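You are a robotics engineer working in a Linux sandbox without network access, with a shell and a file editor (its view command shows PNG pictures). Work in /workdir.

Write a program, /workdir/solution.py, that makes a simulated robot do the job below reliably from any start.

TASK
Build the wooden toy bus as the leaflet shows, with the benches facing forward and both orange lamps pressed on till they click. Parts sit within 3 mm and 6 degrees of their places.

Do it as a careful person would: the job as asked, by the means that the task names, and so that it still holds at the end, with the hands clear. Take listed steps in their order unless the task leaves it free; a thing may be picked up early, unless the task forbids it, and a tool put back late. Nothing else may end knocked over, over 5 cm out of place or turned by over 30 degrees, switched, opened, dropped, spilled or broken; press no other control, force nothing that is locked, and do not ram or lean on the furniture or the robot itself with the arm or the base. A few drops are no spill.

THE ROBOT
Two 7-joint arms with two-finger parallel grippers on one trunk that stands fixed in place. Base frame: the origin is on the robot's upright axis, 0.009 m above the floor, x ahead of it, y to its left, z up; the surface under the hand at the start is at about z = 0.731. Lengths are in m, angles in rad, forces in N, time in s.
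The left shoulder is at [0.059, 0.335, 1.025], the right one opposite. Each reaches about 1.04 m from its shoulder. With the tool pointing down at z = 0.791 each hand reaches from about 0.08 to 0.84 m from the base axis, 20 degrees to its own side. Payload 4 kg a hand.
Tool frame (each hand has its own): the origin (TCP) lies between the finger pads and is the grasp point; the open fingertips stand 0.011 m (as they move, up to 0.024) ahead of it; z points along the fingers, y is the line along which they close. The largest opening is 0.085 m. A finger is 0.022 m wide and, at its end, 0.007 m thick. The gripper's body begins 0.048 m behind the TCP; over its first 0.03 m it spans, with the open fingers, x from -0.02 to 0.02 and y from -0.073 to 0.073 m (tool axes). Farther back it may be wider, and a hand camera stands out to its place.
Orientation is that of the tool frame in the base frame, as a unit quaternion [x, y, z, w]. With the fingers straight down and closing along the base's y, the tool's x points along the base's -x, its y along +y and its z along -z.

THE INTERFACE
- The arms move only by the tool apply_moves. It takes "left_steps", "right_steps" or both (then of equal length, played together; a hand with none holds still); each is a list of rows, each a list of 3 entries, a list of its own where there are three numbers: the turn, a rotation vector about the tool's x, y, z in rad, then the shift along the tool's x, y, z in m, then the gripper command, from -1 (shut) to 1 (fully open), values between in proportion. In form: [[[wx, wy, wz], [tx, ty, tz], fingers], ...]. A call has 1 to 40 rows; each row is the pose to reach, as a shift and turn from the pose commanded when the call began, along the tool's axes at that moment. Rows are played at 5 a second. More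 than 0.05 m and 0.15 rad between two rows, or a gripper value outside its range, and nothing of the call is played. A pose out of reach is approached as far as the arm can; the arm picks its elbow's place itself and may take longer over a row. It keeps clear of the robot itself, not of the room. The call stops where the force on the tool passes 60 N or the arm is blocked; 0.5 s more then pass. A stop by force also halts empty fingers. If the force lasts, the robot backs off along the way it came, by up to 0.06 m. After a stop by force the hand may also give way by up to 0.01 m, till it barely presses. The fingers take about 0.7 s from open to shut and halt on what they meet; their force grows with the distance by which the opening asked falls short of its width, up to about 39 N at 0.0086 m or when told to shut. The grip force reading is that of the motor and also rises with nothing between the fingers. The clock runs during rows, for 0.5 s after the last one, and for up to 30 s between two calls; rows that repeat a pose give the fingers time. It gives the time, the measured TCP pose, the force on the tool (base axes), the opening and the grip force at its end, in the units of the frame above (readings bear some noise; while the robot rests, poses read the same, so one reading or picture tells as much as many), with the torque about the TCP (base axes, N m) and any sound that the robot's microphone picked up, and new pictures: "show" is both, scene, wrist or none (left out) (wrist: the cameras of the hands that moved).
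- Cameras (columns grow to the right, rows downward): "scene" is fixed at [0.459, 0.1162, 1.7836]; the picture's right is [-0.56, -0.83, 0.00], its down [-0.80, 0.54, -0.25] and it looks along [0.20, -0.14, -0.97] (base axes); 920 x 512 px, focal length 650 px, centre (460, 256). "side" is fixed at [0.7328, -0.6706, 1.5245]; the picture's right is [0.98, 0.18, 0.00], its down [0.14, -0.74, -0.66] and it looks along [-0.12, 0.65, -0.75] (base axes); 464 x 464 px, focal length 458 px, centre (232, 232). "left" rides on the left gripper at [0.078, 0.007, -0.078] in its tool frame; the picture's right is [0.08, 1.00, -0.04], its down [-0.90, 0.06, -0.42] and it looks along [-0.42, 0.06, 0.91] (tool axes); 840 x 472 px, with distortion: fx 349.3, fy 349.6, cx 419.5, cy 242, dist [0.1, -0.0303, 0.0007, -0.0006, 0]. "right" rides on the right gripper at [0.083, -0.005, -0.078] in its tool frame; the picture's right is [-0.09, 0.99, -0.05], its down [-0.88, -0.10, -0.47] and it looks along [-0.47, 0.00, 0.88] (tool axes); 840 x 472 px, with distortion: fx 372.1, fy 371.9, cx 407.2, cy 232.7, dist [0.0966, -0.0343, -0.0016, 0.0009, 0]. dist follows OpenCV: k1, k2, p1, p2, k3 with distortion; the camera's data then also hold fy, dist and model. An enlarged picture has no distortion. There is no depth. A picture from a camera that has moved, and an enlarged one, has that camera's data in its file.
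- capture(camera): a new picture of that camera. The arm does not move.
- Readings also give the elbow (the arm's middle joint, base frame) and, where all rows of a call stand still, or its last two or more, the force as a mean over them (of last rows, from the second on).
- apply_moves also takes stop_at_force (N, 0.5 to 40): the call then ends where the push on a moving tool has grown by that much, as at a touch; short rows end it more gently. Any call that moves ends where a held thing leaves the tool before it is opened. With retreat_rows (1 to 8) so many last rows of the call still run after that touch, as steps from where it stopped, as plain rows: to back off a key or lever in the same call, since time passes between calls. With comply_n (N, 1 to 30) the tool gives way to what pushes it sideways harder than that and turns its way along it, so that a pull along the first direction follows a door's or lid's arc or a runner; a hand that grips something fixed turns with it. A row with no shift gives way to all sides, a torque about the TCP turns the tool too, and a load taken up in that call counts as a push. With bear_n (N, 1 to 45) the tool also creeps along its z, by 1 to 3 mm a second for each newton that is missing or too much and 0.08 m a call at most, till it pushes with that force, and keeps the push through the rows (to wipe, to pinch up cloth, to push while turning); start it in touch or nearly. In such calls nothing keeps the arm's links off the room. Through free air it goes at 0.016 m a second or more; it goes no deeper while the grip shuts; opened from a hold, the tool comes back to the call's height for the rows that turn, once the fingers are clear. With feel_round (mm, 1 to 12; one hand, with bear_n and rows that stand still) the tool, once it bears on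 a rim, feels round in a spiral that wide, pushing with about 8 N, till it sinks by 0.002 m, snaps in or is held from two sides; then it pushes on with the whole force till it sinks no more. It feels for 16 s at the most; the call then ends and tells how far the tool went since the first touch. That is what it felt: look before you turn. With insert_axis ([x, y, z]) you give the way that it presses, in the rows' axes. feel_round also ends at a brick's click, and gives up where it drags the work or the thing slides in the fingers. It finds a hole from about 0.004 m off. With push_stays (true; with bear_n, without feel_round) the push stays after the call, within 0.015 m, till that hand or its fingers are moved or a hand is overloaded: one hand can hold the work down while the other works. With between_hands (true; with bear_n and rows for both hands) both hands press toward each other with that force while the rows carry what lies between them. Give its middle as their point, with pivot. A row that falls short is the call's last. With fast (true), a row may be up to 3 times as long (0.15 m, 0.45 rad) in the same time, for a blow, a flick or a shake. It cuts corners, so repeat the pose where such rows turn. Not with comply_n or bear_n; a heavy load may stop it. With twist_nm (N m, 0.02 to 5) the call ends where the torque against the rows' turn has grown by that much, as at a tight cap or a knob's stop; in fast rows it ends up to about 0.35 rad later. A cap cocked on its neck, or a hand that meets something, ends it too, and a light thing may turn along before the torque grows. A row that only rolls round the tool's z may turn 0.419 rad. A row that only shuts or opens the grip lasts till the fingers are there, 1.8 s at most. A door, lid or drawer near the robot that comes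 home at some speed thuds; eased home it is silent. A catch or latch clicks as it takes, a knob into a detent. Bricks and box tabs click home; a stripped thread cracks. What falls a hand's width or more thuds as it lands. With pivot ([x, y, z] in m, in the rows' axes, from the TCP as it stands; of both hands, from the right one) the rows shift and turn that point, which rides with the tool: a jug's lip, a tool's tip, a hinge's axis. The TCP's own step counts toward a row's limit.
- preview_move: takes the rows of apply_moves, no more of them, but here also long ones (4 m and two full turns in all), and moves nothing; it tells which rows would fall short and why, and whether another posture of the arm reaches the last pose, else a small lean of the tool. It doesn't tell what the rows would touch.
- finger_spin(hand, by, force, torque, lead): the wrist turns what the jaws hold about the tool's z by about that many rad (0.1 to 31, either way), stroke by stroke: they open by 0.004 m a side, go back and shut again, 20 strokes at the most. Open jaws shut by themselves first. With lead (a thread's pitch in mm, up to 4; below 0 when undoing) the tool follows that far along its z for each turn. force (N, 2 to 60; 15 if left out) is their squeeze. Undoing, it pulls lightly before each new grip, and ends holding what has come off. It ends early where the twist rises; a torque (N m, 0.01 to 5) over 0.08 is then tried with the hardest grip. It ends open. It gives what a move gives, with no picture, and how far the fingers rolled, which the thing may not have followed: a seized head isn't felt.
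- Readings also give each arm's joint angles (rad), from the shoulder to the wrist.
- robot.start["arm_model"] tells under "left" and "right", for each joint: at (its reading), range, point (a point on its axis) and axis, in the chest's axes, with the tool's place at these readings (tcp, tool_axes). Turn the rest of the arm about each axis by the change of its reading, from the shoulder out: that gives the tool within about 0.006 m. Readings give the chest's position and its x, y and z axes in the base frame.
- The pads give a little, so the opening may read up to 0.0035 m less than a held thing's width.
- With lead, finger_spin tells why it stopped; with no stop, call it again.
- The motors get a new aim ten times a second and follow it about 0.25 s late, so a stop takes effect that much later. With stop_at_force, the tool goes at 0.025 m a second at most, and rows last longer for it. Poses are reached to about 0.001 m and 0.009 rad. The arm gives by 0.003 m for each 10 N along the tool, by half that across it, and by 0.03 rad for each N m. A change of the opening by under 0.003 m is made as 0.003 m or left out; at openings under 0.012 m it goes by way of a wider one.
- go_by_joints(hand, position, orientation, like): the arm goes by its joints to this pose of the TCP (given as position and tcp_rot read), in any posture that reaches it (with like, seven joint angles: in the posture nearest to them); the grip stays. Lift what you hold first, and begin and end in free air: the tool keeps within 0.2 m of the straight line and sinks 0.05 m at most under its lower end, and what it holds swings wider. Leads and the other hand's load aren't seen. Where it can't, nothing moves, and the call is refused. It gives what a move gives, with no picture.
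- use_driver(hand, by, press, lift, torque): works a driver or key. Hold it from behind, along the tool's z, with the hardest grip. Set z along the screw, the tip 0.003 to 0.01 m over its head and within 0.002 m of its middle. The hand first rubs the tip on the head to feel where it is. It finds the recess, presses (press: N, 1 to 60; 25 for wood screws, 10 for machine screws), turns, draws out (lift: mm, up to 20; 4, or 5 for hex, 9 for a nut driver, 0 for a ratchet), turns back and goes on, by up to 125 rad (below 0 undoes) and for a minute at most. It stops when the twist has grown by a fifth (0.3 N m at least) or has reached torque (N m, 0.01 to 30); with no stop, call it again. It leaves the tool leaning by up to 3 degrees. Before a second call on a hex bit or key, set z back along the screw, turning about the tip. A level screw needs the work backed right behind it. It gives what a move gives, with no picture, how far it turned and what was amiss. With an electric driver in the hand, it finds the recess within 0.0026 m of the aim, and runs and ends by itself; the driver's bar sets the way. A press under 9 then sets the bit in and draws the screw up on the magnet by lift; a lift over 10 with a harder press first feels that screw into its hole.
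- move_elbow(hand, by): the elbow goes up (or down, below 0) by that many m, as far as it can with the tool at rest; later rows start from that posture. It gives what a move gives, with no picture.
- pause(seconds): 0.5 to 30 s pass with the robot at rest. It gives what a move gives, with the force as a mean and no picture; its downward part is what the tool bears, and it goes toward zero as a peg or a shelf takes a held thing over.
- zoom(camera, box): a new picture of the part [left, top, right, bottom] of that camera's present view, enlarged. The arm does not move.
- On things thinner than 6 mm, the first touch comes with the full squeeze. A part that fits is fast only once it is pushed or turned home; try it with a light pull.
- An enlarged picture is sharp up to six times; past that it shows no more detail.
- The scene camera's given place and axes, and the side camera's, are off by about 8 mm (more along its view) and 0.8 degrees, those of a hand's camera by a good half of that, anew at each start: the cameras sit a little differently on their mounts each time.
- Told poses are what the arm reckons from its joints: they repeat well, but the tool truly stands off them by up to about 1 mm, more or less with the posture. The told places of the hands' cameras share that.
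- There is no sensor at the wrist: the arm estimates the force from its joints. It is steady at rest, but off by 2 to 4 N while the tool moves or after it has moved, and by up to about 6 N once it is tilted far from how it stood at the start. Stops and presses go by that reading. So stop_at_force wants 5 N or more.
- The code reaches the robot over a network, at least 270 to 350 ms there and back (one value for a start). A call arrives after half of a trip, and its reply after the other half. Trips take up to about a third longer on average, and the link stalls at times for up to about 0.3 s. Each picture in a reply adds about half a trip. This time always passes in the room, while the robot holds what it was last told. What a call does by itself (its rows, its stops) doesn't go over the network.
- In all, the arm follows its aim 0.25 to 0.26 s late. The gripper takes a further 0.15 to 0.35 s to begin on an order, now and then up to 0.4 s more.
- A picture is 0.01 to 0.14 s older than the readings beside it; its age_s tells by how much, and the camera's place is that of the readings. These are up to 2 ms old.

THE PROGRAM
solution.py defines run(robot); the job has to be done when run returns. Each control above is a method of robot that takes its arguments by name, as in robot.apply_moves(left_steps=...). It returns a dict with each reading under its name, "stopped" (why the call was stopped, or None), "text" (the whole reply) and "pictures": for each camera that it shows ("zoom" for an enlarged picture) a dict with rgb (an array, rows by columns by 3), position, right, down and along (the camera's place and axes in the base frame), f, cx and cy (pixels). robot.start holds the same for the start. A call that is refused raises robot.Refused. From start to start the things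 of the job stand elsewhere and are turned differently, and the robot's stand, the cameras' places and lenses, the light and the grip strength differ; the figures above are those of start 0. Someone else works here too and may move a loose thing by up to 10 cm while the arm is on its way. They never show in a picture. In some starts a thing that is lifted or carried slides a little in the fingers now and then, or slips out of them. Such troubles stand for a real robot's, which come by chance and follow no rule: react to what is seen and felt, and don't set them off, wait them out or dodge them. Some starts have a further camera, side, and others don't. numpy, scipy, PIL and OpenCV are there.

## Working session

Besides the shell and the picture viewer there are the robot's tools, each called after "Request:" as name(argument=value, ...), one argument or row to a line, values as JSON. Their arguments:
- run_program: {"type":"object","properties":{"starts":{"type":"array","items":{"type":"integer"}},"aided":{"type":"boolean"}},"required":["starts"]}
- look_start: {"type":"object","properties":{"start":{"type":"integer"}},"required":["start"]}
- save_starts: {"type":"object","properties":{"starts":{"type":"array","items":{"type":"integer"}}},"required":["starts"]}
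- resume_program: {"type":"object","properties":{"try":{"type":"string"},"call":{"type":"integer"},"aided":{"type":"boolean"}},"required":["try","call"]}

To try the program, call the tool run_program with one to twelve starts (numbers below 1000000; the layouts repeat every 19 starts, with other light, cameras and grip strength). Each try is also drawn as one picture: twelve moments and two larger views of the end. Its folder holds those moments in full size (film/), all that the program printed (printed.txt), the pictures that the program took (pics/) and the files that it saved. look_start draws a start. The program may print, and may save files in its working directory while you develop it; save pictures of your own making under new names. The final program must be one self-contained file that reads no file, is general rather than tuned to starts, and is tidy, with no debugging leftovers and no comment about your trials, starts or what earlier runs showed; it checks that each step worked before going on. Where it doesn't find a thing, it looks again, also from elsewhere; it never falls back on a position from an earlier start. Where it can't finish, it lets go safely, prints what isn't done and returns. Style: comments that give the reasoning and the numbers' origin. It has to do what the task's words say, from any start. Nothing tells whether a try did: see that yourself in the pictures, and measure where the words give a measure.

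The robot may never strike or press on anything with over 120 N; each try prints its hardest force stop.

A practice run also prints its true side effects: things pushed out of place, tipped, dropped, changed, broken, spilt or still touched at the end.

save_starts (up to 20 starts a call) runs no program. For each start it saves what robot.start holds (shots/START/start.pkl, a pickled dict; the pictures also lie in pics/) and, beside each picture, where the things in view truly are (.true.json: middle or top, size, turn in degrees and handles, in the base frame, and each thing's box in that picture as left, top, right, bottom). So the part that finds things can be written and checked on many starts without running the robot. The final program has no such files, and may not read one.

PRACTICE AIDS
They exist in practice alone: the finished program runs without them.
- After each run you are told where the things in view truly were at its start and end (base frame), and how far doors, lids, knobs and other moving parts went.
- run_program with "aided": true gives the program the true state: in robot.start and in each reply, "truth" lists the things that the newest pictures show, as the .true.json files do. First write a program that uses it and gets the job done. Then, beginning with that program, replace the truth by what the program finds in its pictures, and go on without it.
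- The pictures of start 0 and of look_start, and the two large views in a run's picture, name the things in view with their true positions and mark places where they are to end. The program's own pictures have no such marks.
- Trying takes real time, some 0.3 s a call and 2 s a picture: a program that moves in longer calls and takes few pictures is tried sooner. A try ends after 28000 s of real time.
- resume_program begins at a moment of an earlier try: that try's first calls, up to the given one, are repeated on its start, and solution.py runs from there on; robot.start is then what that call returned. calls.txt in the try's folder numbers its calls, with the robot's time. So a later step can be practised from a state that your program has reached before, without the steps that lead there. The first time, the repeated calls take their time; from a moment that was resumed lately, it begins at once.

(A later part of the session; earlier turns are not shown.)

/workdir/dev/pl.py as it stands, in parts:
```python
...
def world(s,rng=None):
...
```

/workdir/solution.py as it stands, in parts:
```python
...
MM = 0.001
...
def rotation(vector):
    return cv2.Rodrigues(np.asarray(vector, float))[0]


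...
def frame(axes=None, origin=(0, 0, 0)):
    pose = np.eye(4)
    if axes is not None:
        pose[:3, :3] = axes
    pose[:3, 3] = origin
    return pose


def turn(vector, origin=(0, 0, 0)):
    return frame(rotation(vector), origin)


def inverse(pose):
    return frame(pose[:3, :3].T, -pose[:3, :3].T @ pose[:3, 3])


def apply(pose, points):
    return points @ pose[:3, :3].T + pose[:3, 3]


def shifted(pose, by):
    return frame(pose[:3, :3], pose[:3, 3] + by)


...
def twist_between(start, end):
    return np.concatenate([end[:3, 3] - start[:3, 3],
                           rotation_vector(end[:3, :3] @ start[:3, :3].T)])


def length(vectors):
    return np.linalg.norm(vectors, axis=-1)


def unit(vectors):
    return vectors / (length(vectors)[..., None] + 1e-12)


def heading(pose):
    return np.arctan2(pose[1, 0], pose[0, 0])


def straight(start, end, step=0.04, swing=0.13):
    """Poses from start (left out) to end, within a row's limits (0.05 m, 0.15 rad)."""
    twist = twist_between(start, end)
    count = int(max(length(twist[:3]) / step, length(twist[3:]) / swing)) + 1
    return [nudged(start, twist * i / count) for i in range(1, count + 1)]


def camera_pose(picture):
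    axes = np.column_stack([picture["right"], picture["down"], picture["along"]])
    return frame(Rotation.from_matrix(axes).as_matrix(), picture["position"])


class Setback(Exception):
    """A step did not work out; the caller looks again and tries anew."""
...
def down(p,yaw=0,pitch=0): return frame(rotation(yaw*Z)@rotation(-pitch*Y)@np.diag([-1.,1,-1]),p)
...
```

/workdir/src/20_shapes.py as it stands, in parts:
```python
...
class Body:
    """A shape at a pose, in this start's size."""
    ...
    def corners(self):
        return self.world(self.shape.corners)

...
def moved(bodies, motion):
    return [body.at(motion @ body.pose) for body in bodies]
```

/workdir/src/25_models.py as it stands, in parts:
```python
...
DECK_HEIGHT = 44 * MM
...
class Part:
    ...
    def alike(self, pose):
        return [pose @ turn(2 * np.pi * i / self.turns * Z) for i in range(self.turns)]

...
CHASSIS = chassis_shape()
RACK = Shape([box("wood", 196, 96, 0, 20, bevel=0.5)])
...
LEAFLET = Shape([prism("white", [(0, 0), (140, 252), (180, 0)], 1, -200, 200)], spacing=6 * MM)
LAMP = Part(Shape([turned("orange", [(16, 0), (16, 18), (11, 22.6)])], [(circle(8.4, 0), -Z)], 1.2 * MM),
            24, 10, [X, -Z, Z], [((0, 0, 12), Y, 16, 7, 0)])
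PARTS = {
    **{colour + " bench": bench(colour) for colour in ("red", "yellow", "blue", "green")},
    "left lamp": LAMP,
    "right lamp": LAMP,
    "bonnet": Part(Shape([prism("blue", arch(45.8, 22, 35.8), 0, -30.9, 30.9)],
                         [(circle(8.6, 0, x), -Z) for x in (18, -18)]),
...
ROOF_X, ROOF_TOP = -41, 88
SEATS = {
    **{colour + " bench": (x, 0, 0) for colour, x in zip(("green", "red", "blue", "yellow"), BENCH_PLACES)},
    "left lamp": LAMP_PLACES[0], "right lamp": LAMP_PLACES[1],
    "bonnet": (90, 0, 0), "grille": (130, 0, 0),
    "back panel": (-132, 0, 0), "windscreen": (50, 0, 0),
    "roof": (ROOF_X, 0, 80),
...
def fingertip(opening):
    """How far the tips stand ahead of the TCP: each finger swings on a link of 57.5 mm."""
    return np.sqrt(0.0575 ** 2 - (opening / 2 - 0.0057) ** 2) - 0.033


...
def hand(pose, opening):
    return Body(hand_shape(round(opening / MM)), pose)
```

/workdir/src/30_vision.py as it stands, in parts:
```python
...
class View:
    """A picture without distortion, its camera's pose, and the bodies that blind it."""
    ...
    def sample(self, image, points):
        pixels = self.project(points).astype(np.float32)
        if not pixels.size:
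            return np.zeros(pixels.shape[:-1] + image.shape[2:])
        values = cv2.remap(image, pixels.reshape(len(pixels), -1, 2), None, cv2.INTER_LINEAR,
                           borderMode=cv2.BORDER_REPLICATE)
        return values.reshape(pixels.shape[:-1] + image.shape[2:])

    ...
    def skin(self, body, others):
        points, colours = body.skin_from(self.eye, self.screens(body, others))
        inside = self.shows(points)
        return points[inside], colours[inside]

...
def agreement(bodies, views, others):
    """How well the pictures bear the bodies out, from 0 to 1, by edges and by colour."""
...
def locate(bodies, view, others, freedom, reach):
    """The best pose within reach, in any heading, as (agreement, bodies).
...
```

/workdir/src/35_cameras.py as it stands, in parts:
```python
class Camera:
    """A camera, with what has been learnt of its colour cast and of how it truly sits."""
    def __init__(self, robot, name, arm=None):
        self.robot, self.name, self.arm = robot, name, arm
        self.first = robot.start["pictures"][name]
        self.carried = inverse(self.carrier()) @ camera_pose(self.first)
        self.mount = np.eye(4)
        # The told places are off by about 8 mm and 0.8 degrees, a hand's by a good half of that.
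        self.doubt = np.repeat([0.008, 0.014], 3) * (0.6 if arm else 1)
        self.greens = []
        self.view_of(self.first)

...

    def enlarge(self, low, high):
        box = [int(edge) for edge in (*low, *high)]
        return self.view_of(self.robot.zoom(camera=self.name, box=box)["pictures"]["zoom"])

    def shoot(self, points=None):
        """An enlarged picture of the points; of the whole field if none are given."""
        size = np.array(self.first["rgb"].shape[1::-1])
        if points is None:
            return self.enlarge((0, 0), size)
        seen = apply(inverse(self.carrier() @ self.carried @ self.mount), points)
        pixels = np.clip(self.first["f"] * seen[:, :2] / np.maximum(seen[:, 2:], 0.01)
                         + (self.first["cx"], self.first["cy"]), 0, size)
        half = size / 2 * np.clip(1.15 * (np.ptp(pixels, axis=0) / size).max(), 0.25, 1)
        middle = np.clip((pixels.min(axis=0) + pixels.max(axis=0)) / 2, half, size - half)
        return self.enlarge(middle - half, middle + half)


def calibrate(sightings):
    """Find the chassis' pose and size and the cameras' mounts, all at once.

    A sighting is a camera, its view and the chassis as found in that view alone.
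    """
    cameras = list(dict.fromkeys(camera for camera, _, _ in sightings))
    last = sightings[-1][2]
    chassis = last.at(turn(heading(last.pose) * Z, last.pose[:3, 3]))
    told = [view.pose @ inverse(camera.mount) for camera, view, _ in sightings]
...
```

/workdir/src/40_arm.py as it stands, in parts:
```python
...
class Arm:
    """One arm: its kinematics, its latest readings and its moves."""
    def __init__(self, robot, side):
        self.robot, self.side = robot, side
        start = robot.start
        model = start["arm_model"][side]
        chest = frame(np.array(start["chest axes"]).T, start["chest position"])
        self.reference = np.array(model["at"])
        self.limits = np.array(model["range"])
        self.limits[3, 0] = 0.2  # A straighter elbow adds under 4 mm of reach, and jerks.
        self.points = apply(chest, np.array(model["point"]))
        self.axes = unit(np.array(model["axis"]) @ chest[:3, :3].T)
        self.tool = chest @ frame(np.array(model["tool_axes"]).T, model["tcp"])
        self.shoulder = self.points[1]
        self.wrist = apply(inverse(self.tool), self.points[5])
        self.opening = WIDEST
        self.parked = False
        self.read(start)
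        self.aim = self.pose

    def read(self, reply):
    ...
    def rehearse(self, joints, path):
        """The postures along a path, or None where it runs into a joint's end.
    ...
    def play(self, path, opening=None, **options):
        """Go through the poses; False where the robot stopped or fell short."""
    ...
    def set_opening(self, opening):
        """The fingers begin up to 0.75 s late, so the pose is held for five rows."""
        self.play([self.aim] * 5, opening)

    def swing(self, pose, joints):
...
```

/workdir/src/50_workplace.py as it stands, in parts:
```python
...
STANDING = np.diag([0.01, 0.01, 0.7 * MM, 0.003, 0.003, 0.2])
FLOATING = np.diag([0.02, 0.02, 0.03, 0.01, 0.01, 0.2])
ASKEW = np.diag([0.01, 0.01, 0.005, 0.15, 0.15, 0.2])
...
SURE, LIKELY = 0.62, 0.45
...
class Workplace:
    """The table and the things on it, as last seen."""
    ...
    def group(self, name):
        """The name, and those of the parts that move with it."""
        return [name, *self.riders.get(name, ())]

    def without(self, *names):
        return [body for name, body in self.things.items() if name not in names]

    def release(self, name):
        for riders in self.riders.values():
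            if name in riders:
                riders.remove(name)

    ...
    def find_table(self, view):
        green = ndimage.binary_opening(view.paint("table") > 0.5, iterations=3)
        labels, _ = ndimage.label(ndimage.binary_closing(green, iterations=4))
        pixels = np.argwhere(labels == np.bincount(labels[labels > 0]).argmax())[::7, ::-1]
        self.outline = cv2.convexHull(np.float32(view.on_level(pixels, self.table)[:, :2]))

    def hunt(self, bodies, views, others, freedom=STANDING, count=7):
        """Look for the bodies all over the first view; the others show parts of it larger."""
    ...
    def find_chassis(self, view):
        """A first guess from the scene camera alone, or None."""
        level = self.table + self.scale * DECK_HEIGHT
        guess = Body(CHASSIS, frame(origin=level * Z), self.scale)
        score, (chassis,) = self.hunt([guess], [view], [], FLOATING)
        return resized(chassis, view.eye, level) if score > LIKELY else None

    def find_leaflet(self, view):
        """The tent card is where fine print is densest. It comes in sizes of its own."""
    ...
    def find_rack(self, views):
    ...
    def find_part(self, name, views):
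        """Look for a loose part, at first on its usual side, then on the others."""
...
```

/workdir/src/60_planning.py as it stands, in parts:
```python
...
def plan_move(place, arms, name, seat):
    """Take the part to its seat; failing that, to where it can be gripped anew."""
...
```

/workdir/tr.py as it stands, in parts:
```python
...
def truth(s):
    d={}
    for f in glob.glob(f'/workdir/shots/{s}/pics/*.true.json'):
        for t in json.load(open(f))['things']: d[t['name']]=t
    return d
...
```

```bash
cd /workdir
python3 - <<'E'
p='/workdir/src/25_models.py';s=open(p).read()
s=s.replace("[((0, 0, 12), Y, 16, 7, 0)])","[((0, 0, 12), Y, 16, 7, 0), ((0, 0, 11.3), Z, 22.6, 5, 0.5)])")
open(p,'w').write(s)
p='/workdir/src/35_cameras.py';s=open(p).read()
a=s.index("        self.greens = []");b=s.index("    def enlarge")
s=s[:a]+'''        self.gain = np.ones(3)

    def carrier(self):
        return self.arm.pose if self.arm else np.eye(4)

    def balance(self, seen, true):
        self.gain *= unit(true) / unit(seen)

    def view_of(self, picture):
        return View(np.clip(picture["rgb"] * self.gain / 255, 0, 1).astype(np.float32),
                    camera_pose(picture) @ self.mount, picture["f"],
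                    np.array([picture["cx"], picture["cy"]]) - 0.5,
                    [hand(self.arm.pose, self.arm.width)] if self.arm else [])

'''+s[b:]
s=s.replace('''def calibrate(''','''    def overview(self):
        """The whole field, then its four overlapping quarters."""
        size = np.array(self.first["rgb"].shape[1::-1])
        return [self.shoot(), *(self.enlarge(size * corner, size * corner + size * 0.58)
                                for corner in itertools.product((0, 0.42), repeat=2))]


def table_colour(views):
    pixels = np.vstack([view.rgb[::6, ::6].reshape(-1, 3) for view in views])
    return np.median(pixels[pixels[:, 1] > np.maximum(1.02 * pixels[:, 0], pixels[:, 2])], axis=0)


def calibrate(''').replace("middle + half)\n\n\n    def overview","middle + half)\n\n    def overview")
open(p,'w').write(s)
p='/workdir/src/50_workplace.py';s=open(p).read()
s=s.rstrip('\n')+'''

    def seat(self, name):
        chassis = self.things["chassis"]
        return Body(PARTS[name].shape, frame(chassis.pose[:3, :3], chassis.world(np.array(SEATS[name]) * MM)),
                    self.scale)

    def move(self, name, motion):
        for member in self.group(name):
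            self.things[member], = moved([self.things[member]], motion)

    def follow(self, name, views, members=None, reach=4 * MM):
        """Refine a thing's pose from the pictures; if it is not there, look around for it.

        Only the given members of its group are looked at. Gives the agreement.
        """
        members = members or self.group(name)
        bodies, others = [self.things[member] for member in members], self.without(*members)
        found = fit(bodies, views, others, STANDING, reach)
        score = agreement(found, views[-1:], others)
        if score < LIKELY:
            bodies, others = [self.things[member] for member in self.group(name)], self.without(*self.group(name))
            score, found = locate(bodies, views[-1], others, STANDING, min(0.11, 1.5 * bodies[0].radius))
        if score < LIKELY:
            score, found = self.hunt(bodies, views[-1:], others, count=3)
        if score >= LIKELY:
            self.move(name, found[0].pose @ inverse(bodies[0].pose))
        return score


'''
open(p,'w').write(s)
E
cat > src/70_job.py <<'E'
# ---------------------------------------------------------------------------
# The job
# ---------------------------------------------------------------------------

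def downward(yaw, origin=(0, 0, 0)):
    return frame(rotation(yaw * Z) @ np.diag([-1.0, 1, -1]), origin)


def nearest_alike(part, pose, other):
    """Of the part's like positions at pose, the one that is turned least from the other."""
    if part.turns > 2:
        return pose @ turn(heading(inverse(pose) @ other) * Z)
    return max(part.alike(pose), key=lambda like: like[:3, 0] @ other[:3, 0])


class Builder:
    def __init__(self, robot):
        self.arms = [Arm(robot, side) for side in ("left", "right")]
        self.cameras = {arm: Camera(robot, arm.side, arm) for arm in self.arms}
        self.scene = Camera(robot, "scene")
        self.place = Workplace()

    # -- Getting about --

    def park(self, arm):
        """Beside its shoulder, an arm is out of the other's way and of the scene camera's."""
        if not arm.parked:
            pose = downward(3.0, (0.25, 0.6, 1.05)) if arm.side == "left" else downward(1.5, (0.25, -0.6, 1.05))
            self.travel(arm, pose, arm.postures(pose)[0])
            arm.parked = True

    def travel(self, arm, pose, joints):
        """Go at carrying height: straight if that ends in the wanted posture, else by joints."""
        rows = straight(arm.aim, pose)
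        passed = arm.rehearse(arm.joints, rows)
        direct = passed and np.abs(passed[-1] - joints).max() < 0.3
        if not (arm.play(rows) if direct else arm.swing(pose, joints)):
            raise Setback(f"the {arm.side} arm was stopped: {arm.reply['stopped']}")

    def send(self, arm, pose, joints):
        """Only one arm works at a time."""
        for other in self.arms:
            if other is not arm:
                self.park(other)
        arm.parked = False
        self.travel(arm, pose, joints)

    def descend(self, arm, route, stage, opening=None):
        """Go down the route to that stage, joining it on the way if the hand is close to it."""
        path = route.path[:stage + 1]
        offsets = np.array([twist_between(arm.aim, pose) for pose in path])
        nearest = length(offsets[:, :3]).argmin()
        rows = straight(arm.aim, path[nearest]) + path[nearest + 1:]
        if (length(offsets[nearest, :3]) > 0.04 or length(offsets[nearest, 3:]) > 0.3
                or not arm.rehearse(arm.joints, rows + route.path[stage + 1:])):
            self.rise(arm)
            self.send(arm, path[0], route.joints)
            rows = path
        if opening is not None and abs(opening - arm.opening) > MM:
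            rows += path[-1:] * (6 - len(rows))
        arm.way_back = path[::-1]
        if not arm.play(rows, opening):
            raise Setback(f"the {arm.side} arm was stopped: {arm.reply['stopped']}")

    def rise(self, arm):
        """Go back up the route on which the hand came down."""
        higher = [pose for pose in arm.way_back if pose[2, 3] > arm.aim[2, 3] + 5 * MM]
        if higher and not arm.play(straight(arm.aim, higher[0], 0.01) + higher[1:]):
            raise Setback(f"the {arm.side} arm was stopped: {arm.reply['stopped']}")
        arm.way_back = []

    def look_from(self, arm, point, distance, yaw, lean):
        """Aim the hand's camera at the point; False if the arm cannot."""
        bearing = np.arctan2(*(point - arm.shoulder)[1::-1])
        axes = turn(bearing * Z) @ turn(-lean * Y) @ downward(yaw)
        # A little above the picture's middle, the fingers are out of the way.
        pose = shifted(axes, point - apply(axes @ self.cameras[arm].carried, distance * (Z - 0.13 * Y)))
        postures = arm.postures(pose)
        if not postures or apply(pose, arm.wrist)[0] < 0.2:
            return False
        self.rise(arm)
        self.send(arm, pose, postures[0])
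        return True

    # -- Looking --

    def get_bearings(self):
        """Measure the table's height, the kit's size and the cameras' errors on the chassis."""
        place = self.place
        for arm in self.arms:
            self.park(arm)
        view = self.scene.shoot()
        place.find_table(view)
        chassis = place.things["chassis"] = place.find_chassis(view)
        if chassis is None:
            raise Setback("the chassis is not to be seen")
        place.find_leaflet(view)
        paper = view.sample(view.rgb, view.skin(place.things["leaflet"], [])[0])
        self.scene.balance(np.percentile(paper, 70, axis=0), np.ones(3))
        view = self.scene.shoot()
        sightings = [(self.scene, view, chassis)]
        for arm in self.arms[::-1]:
            camera, views = self.cameras[arm], []
            # Only views that differ in distance, turn and lean tell the errors apart.
            for distance, yaw, leans in ((0.38, 1.5, (0.3, 0.1, 0.5)), (0.27, 3.1, (0.1, 0.3)),
                                         (0.34, 4.6, (0.65, 0.45, 0.2))):
                if any(self.look_from(arm, chassis.middle, distance, yaw, lean) for lean in leans):
                    views.append(camera.shoot())
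            camera.balance(table_colour(views), table_colour([view]))
            for seen in views:
                score, (found,) = locate([chassis], seen, [], FLOATING, 0.05)
                if score > LIKELY:
                    sightings.append((camera, seen, found))
        chassis = place.things["chassis"] = calibrate(sightings)
        place.scale, place.table = chassis.scale, chassis.pose[2, 3] - chassis.scale * DECK_HEIGHT
        place.find_table(view)
        place.find_leaflet(view)

    def survey(self):
        """With the arms out of the way, find all things anew in the scene camera."""
        place = self.place
        for arm in self.arms:
            self.rise(arm)
            self.park(arm)
        views = self.scene.overview()
        place.follow("chassis", views[:1])
        if "rack" in place.things:
            place.follow("rack", views[:1])
        else:
            place.find_rack(views)
        loose = [name for name in PARTS if name not in place.group("chassis") + place.group("rack")]
        for name in loose:
            if name in place.things:
                others = place.without(name)
                found = fit([place.things[name]], views[1:], others, STANDING, 6 * MM)
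                if agreement(found, views[1:], others) < SURE:
                    del place.things[name]
        # Large and gaudy things first: what is found cannot be mistaken for another thing.
        for name in sorted(loose, key=lambda name: ("green" in name, -PARTS[name].shape.radius)):
            if name not in place.things:
                place.find_part(name, views)

    def sweep(self, name):
        """Search the table with the hands' cameras, which see it without glare."""
        for y, x in itertools.product((0.0, -0.3, -0.55, 0.3, 0.55), (0.5, 0.75)):
            arm = self.arms[y <= 0]
            if any(self.look_from(arm, np.array([x, y, self.place.table]), 0.4, 3.1, lean)
                   for lean in (0.1, 0.4, 0.7)):
                if self.place.find_part(name, [self.cameras[arm].shoot()]) > SURE:
                    return
        if name not in self.place.things:
            raise Setback(f"the {name} is nowhere to be seen")

    def sight(self, arm, name):
        """Find a part from above it, and whatever has been moved around it."""
        place, camera = self.place, self.cameras[arm]
        body = place.things[name]
        wide = camera.shoot()
        if name in place.riders["rack"]:
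            place.follow("rack", [wide], reach=8 * MM)
            body = place.things[name]
        view = camera.shoot(np.vstack([body.corners() + 0.015 * way for way in (X, -X, Y, -Y)]))
        others = place.without(name)
        score, (found,) = locate([body], view, others, STANDING, 0.012)
        if score > LIKELY:
            place.things[name] = found
            return view
        del place.things[name]
        place.release(name)
        if place.find_part(name, [wide]) < LIKELY:
            raise Setback(f"the {name} is not where it was")
        return wide

    def measure_grip(self, arm, name, held, view):
        """Where the part truly sits in the fingers; the pads leave it three ways to slide."""
        body, axes = Body(PARTS[name].shape, arm.pose @ held, self.place.scale), arm.pose[:3, :3]
        freedom = np.kron(np.eye(2), axes)
        freedom[:3, 3:] = np.cross(axes.T, body.middle - apply(arm.pose, 0.012 * Z)).T
        freedom = freedom * (2 * MM, 0.5 * MM, 2 * MM, 0.01, 0.06, 0.01)
        others = self.place.without(name)
        found = fit([body], [view], others, freedom, 4 * MM)
        score = agreement(found, [view], others)
        self.place.things[name] = found[0]
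        return inverse(arm.pose) @ found[0].pose, score

    def measure_bus(self, name, views):
        """Place the bus by what lies around the part's seat."""
        place, seat = self.place, self.place.seat(name)
        base = "roof" if SEATS[name][2] == ROOF_TOP else "chassis"
        members = [base] + [rider for rider in place.riders["chassis"]
                            if name == "roof" and rider in ("back panel", "windscreen")]
        if place.follow("chassis", views, members) < LIKELY:
            raise Setback("the bus is not where it was")

    # -- Handling --

    def pick(self, name):
        """Take the part; gives the plan by which it was taken."""
        place = self.place
        plan = plan_move(place, self.arms, name, place.seat(name))
        for _ in range(4):
            arm = plan.arm
            self.descend(arm, plan.pick, FAR, plan.pick.opening)
            far = self.sight(arm, name)
            plan = plan_move(place, self.arms, name, place.seat(name))
            change = twist_between(arm.aim, plan.pick.path[FAR])
            if plan.arm is arm and length(change[:3]) < 0.03 and length(change[3:]) < 0.25:
                break
        else:
            raise Setback(f"the {name} is never seen twice in one place")
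        self.descend(arm, plan.pick, NEAR, plan.pick.opening)
        body, others = plan.pick.body, place.without(name)
        near = self.cameras[arm].shoot(body.corners())
        found, = fit([body], [far, near], others, STANDING, 3 * MM)
        if agreement([found], [near], others) < LIKELY - 0.1:
            raise Setback(f"the {name} is not where it was")
        place.things[name] = found
        low = found.pose @ plan.grip.pose
        floor = hand(low, plan.grip.width).corners()[:, 2].min() - place.table
        low = shifted(low, max(0, MM - floor) * Z)
        hover = shifted(low, plan.pick.path[HOVER][:3, 3] - plan.pick.path[-1][:3, 3])
        if not arm.play(straight(arm.aim, hover, 0.005) + straight(hover, low, 0.005), stop_at_force=10):
            raise Setback(f"the fingers met something at the {name}")
        arm.set_opening(0)
        if abs(arm.width - plan.grip.width) > 4 * MM:
            arm.set_opening(plan.pick.opening)
            raise Setback(f"the fingers did not close on the {name} as they should")
        place.release(name)
        if not arm.move(hover, 0.006):
            raise Setback(f"the {name} could not be lifted: {arm.reply['stopped']}")
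        self.rise(arm)
        return plan

    def let_go(self, arm, route):
        arm.set_opening(max(route.opening, 0.0125))
        start = arm.aim
        arm.play(straight(start, shifted(start, (route.path[HOVER][2, 3] - start[2, 3]) * Z), 0.008))

    def set_down(self, name, plan):
        """Stand the part on the table for a better grip."""
        arm, route = plan.arm, plan.put
        self.descend(arm, route, HOVER)
        held = inverse(plan.grip.pose)
        view = self.cameras[arm].shoot(route.body.at(arm.pose @ held).corners())
        held, _ = self.measure_grip(arm, name, held, view)
        low = route.body.pose @ inverse(held)
        above = shifted(low, 0.008 * Z)
        arm.play(straight(arm.aim, above, 0.005) + straight(above, low, 1.5 * MM), stop_at_force=7)
        self.let_go(arm, route)
        self.place.things[name] = route.body
        self.rise(arm)

    def insert(self, name, plan):
        """Line the part up over its seat in one picture, and lower it by feel."""
        place, part, arm, route = self.place, PARTS[name], plan.arm, plan.put
        camera, held = self.cameras[arm], inverse(plan.grip.pose)
        self.descend(arm, route, FAR)
        far = camera.shoot()
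        held, _ = self.measure_grip(arm, name, held, far)
        far.blinds.append(place.things.pop(name))
        self.measure_bus(name, [far])
        seat = nearest_alike(part, place.seat(name).pose, route.body.pose)
        low = seat @ inverse(held)
        route = route._replace(path=[shifted(frame(low[:3, :3], pose[:3, 3]), low[:3, 3] - route.path[-1][:3, 3])
                                     for pose in route.path])
        self.descend(arm, route, HOVER)
        arm.move(shifted(low, (part.depth * place.scale + 0.006) * Z), 0.01)
        near = camera.shoot()
        held, _ = self.measure_grip(arm, name, held, near)
        near.blinds.append(place.things.pop(name))
        self.measure_bus(name, [far, near])
        low = nearest_alike(part, place.seat(name).pose, seat) @ inverse(held)
        above = shifted(low, (part.depth * place.scale + 0.004) * Z)
        arm.play([above, above] + straight(above, low, 1.5 * MM), stop_at_force=8)
        if arm.pose[2, 3] - low[2, 3] > 1.5 * MM and part is not LAMP:
            arm.play([arm.aim] * 10, bear_n=8, feel_round=3, insert_axis=(-arm.aim[2, :3]).tolist())
        self.let_go(arm, route)
        place.things[name] = place.seat(name)
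        return route

    def press(self, name):
        place = self.place
        arm = next(arm for arm in self.arms if not arm.parked)
        top = place.seat(name).world(22.6 * MM * Z)
        bearing = np.arctan2(*(top - arm.shoulder)[1::-1])
        low = downward(bearing + 3, top + fingertip(0) * Z)
        high = shifted(low, 0.14 * Z)
        self.rise(arm)
        self.send(arm, high, arm.postures(high)[0])
        arm.play(straight(high, shifted(low, 0.015 * Z), 0.02), 0)
        self.cameras[arm].shoot()
        for force in (8, 15, 25, 35, 45):
            arm.play([arm.aim] * 10, bear_n=force)
            print("press", force, (arm.pose[:3, 3] - low[:3, 3]) / MM, arm.force)
            if "click" in arm.reply["text"]:
                break
        arm.move(high, 0.02)

    def inspect(self, arm, name, route):
        place, views = self.place, []
        for stage in (NEAR, FAR):
            arm.move(route.path[stage], 0.03)
            views.append(self.cameras[arm].shoot())
        self.measure_bus(name, views)
        seat, others = place.seat(name), place.without(name)
        found, = fit([seat], views, others, ASKEW, 4 * MM)
        return twist_between(seat.pose, found.pose), agreement([found], views, others)

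    def mount(self, name):
        place = self.place
        for _ in range(6):
            try:
                if name not in place.things:
                    self.sweep(name)
                plan = self.pick(name)
                if not plan.final:
                    self.set_down(name, plan)
                    continue
                route = self.insert(name, plan)
                self.inspect(plan.arm, name, route)
                place.things[name] = place.seat(name)
                place.riders["chassis"].append(name)
                if PARTS[name] is LAMP:
                    self.press(name)
                return True
            except Setback as setback:
                print(f"Looking again: {setback}.")
                self.survey()
        return False


def run(robot):
    builder = Builder(robot)
    builder.get_bearings()
    builder.survey()
    for name in SEATS:
        builder.mount(name)
E
sed -i 's/^        self.parked = False$/&\n        self.way_back = []/' src/40_arm.py
cat > dev/debug.py <<'E'


# ======== dev wrapper ========
import pickle,time,sys,os
np.set_printoptions(precision=1,suppress=True,linewidth=200)
D=type('D',(),{})();D.n=0;D.t=0;D.k=0;D.truth={};D.b=None
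def log(*a): print(f'[{D.n} {D.t:.0f}s]',*a,flush=True)
class Spy:
    def __init__(s,r): s.r=r;s.start=r.start;s.Refused=r.Refused
    def __getattr__(s,n):
        def f(**k):
            try: r=getattr(s.r,n)(**k)
            except s.Refused as e: log('REFUSED',n,e);raise
            D.n+=1;D.t=r.get('t',D.t)
            for t in r.get('truth',[]): D.truth[t['name']]=t
            if n not in('zoom','capture'):
                x=[l for l in r['text'].split('\n') if l.strip() and not l.startswith(('t:','left_','right_','chest'))]
                if r['stopped'] or len(x)>1 or 'bear_n' in k or D.n<4: log('  >',n,{a:b for a,b in k.items() if a in('bear_n','feel_round','stop_at_force')},' / '.join(x)[:330])
            return r
        return f
def wrap(owner,name,after):
    g=globals();f=g[name] if owner is None else getattr(owner,name)
    def w(*a,**k):
        t=time.time();r=f(*a,**k);D.dt=time.time()-t;after(r,*a,**k);return r
    if owner is None: g[name]=w
    else: setattr(owner,name,w)
def snap(tag,v,bodies,others=()):
    im=np.uint8(np.clip(v.rgb*255,0,255));raw=cv2.imencode('.jpg',im[...,::-1],[1,97,cv2.IMWRITE_JPEG_SAMPLING_FACTOR,cv2.IMWRITE_JPEG_SAMPLING_FACTOR_444])[1];D.k+=1
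    P=D.b.place;nm=lambda b:next((n for n,p in PARTS.items() if p.shape is b.shape),None) or {id(CHASSIS):'chassis',id(RACK):'rack',id(LEAFLET):'leaflet'}.get(id(b.shape),round(b.shape.blocks[0].corners[:,1].min()*2,4))
    ser=lambda B:[(nm(b),b.pose,b.scale) for b in B]
    with open('snaps.pkl','ab') as f: pickle.dump(dict(k=D.k,n=D.n,tag=tag,jpg=raw,pose=v.pose,f=v.focal,c=v.centre,bodies=ser(bodies),others=ser(others),blinds=ser(v.blinds),table=P.table),f)
    return f'#{D.k}'
def ln(p): return round(np.degrees(np.arccos(np.clip(-p[2,2],-1,1))))
def tw(a,b): return twist_between(a,b)*1e3
exec(open('/workdir/dev/hooks.py').read()) if False else None
E
sed -i '$d' dev/debug.py
cat > dev/hooks.py <<'E'
wrap(None,'plan_move',lambda P,pl,arms,n,*a:log('plan',n,P.arm.side,f'{P.cost:.1f} w{P.grip.width*1e3:.0f} o{P.pick.opening*1e3:.0f} lean {ln(P.pick.path[-1])}/{ln(P.put.path[-1])}','' if P.final else 'RELAY',f'{D.dt:.0f}s'))
wrap(None,'calibrate',lambda b,S:log('calib',len(S),round(b.scale,4),b.pose[:3,3]*1e3,round(b.pose[2,3]-b.scale*DECK_HEIGHT,4),[round(float(agreement([b],[s[1]],[])),2) for s in S]))
wrap(Workplace,'find_part',lambda r,w,n,V:(r<.68 or len(V)==1 or D.n>30) and log('find',n,f'{r:.2f}',w.things[n].middle*1e3 if n in w.things else '',snap('find '+n,V[0],[w.things[n]] if n in w.things else [],w.without(n))))
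wrap(Builder,'survey',lambda r,b:log('survey done',f'{D.dt:.0f}s'))
wrap(Builder,'sight',lambda v,b,arm,n:log(' sight',f'{agreement([b.place.things[n]],[v],b.place.without(n)):.2f}',snap('sight '+n,v,[b.place.things[n]],b.place.without(n))))
wrap(Builder,'pick',lambda P,b,n:log(' picked width',round(P.arm.width*1e3,1),round(P.grip.width*1e3,1)))
wrap(Builder,'measure_grip',lambda r,b,arm,n,held,v:log(' grip',tw(np.eye(4),r[0]@inverse(held)),f'{r[1]:.2f}',snap('grip '+n,v,[b.place.things[n]],b.place.without(n))))
_follow=Workplace.follow
def follow(w,n,V,members=None,**k):
    m=members or w.group(n);old=w.things[m[0]].pose;r=_follow(w,n,V,members,**k)
    log(' follow',m[0],tw(old,w.things[m[0]].pose),f'{r:.2f}',snap('follow '+n,V[-1],[w.things[x] for x in m],w.without(*m)));return r
Workplace.follow=follow
wrap(Builder,'inspect',lambda r,b,arm,n,*a:log(' INSPECT',n,r[0]*1e3,f'{r[1]:.2f}'))
wrap(Arm,'play',lambda r,arm,path,*a,**k:('stop_at_force' in k or 'bear_n' in k) and log('  guarded',r,tw(path[-1],arm.pose),arm.force))
_init=Builder.__init__
def init(s,r): _init(s,r);D.b=s
Builder.__init__=init
_run=run
def run(robot): _run(Spy(robot))
E
cat > mk.sh <<'E'
#!/bin/sh
cd /workdir; if [ "$1" = final ]; then cat src/*.py > solution.py; else cat src/*.py dev/debug.py dev/hooks.py $@ > solution.py; fi; python3 -c "import ast;ast.parse(open('solution.py').read())"
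E
chmod +x mk.sh; ./mk.sh
```

```text
(no output)
```

Request:
run_program(
  starts=[8],
  aided=true,
)

```text
start 8: the program crashed; ended at 118 s after 34 calls; force stops 0; side effects: chiva bench green is still touched; picture: runs/007_start8/film.png
truly, at the start (base frame, m): toy bus chassis middle [0.569, 0.003, 0.772], turned -90.0 degrees; green toy bench middle [0.792, 0.292, 0.757], turned 83.0 degrees; red toy bench middle [0.486, -0.332, 0.757], turned -119.0 degrees; blue toy bench middle [0.463, 0.265, 0.757], turned -75.0 degrees; yellow toy bench middle [0.482, -0.047, 0.757], turned -10.0 degrees; blue toy bonnet middle [0.479, 0.131, 0.752], turned -87.0 degrees; green back panel middle [0.646, 0.427, 0.793], turned 171.0 degrees; white windscreen frame middle [0.639, 0.386, 0.793], turned 171.0 degrees; orange toy ladder middle [0.632, 0.345, 0.796], turned 171.0 degrees; silver toy grille middle [0.625, 0.304, 0.767], turned 171.0 degrees; red roof sign middle [0.619, 0.263, 0.763], turned 171.0 degrees; yellow toy roof middle [0.709, -0.023, 0.746], turned -84.0 degrees; red toy drum middle [0.61, -0.368, 0.751], turned 26.0 degrees; brown toy trunk middle [0.505, -0.25, 0.751], turned -84.0 degrees; toy coffee bale middle [0.592, -0.209, 0.754], turned -173.0 degrees; silver toy churn middle [0.782, -0.286, 0.757], turned -62.0 degrees
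truly, at the end (base frame, m): toy bus chassis middle [0.569, 0.003, 0.772], turned -90.0 degrees; green toy bench middle [0.761, 0.295, 0.923], turned 84.0 degrees; red toy bench middle [0.486, -0.332, 0.757], turned -119.0 degrees; blue toy bench middle [0.463, 0.265, 0.757], turned -75.0 degrees; yellow toy bench middle [0.482, -0.047, 0.757], turned -10.0 degrees; blue toy bonnet middle [0.479, 0.131, 0.752], turned -87.0 degrees; green back panel middle [0.646, 0.427, 0.793], turned 171.0 degrees; white windscreen frame middle [0.639, 0.386, 0.793], turned 171.0 degrees; orange toy ladder middle [0.632, 0.345, 0.796], turned 171.0 degrees; silver toy grille middle [0.625, 0.304, 0.767], turned 171.0 degrees; red roof sign middle [0.619, 0.263, 0.763], turned 171.0 degrees; yellow toy roof middle [0.709, -0.023, 0.746], turned -84.0 degrees; red toy drum middle [0.61, -0.368, 0.751], turned 26.0 degrees; brown toy trunk middle [0.505, -0.25, 0.751], turned -84.0 degrees; toy coffee bale middle [0.592, -0.209, 0.754], turned -173.0 degrees; silver toy churn middle [0.782, -0.286, 0.757], turned -62.0 degrees
 go_by_joints {} 
[17 64s] calib 7 0.9881 [568.2   2.4 778.2] 0.7348 [0.7, 0.81, 0.83, 0.84, 0.81, 0.81, 0.82]
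[23 76s]  follow chassis [ 0.2 -0.  -0.1 -1.6 -0.5  0.8] 0.70 #1
[23 76s] find yellow bench 0.66 [480.9 -47.5 757.5] #2
[23 76s] find left lamp 0.67 [ 518.9 -168.6  742.6] #3
[23 76s] find right lamp 0.64 [ 755.6 -205.2  742.6] #4
[23 76s] survey done 27s
[23 76s] plan green bench left 1.0 w9 o25 lean 15/15  1s
[27 104s]  sight 0.89 #5
[27 104s] plan green bench left 0.8 w9 o25 lean 15/15  0s
[30 111s]   guarded True [-0.2  0.4  0.  -0.8 -3.7  2.9] [0.6 0.1 3.7]
[33 117s]  picked width 8.8 8.9
[33 117s] REFUSED go_by_joints it found no way there; nothing moved
Traceback (most recent call last):
  File "solution.py", line 1725, in run
    def run(robot): _run(Spy(robot))
                    ~~~~^^^^^^^^^^^^
  File "solution.py", line 1672, in run
    builder.mount(name)
    ~~~~~~~~~~~~~^^^^^^
  File "solution.py", line 1654, in mount
    route = self.insert(name, plan)
  File "solution.py", line 1592, in insert
    self.descend(arm, route, FAR)
    ~~~~~~~~~~~~^^^^^^^^^^^^^^^^^
  File "solution.py", line 1392, in descend
    self.send(arm, path[0], route.joints)
    ~~~~~~~~~^^^^^^^^^^^^^^^^^^^^^^^^^^^^
  File "solution.py", line 1381, in send
    self.travel(arm, pose, joints)
    ~~~~~~~~~~~^^^^^^^^^^^^^^^^^^^
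  File "solution.py", line 1372, in travel
    if not (arm.play(rows) if direct else arm.swing(pose, joints)):
                                          ~~~~~~~~~^^^^^^^^^^^^^^
  File "solution.py", line 980, in swing
    self.read(self.robot.go_by_joints(
              ~~~~~~~~~~~~~~~~~~~~~~~^
  File "solution.py", line 1684, in f
    try: r=getattr(s.r,n)(**k)
           ~~~~~~~~~~~~~~^^^^^
Refused: it found no way there; nothing moved
```

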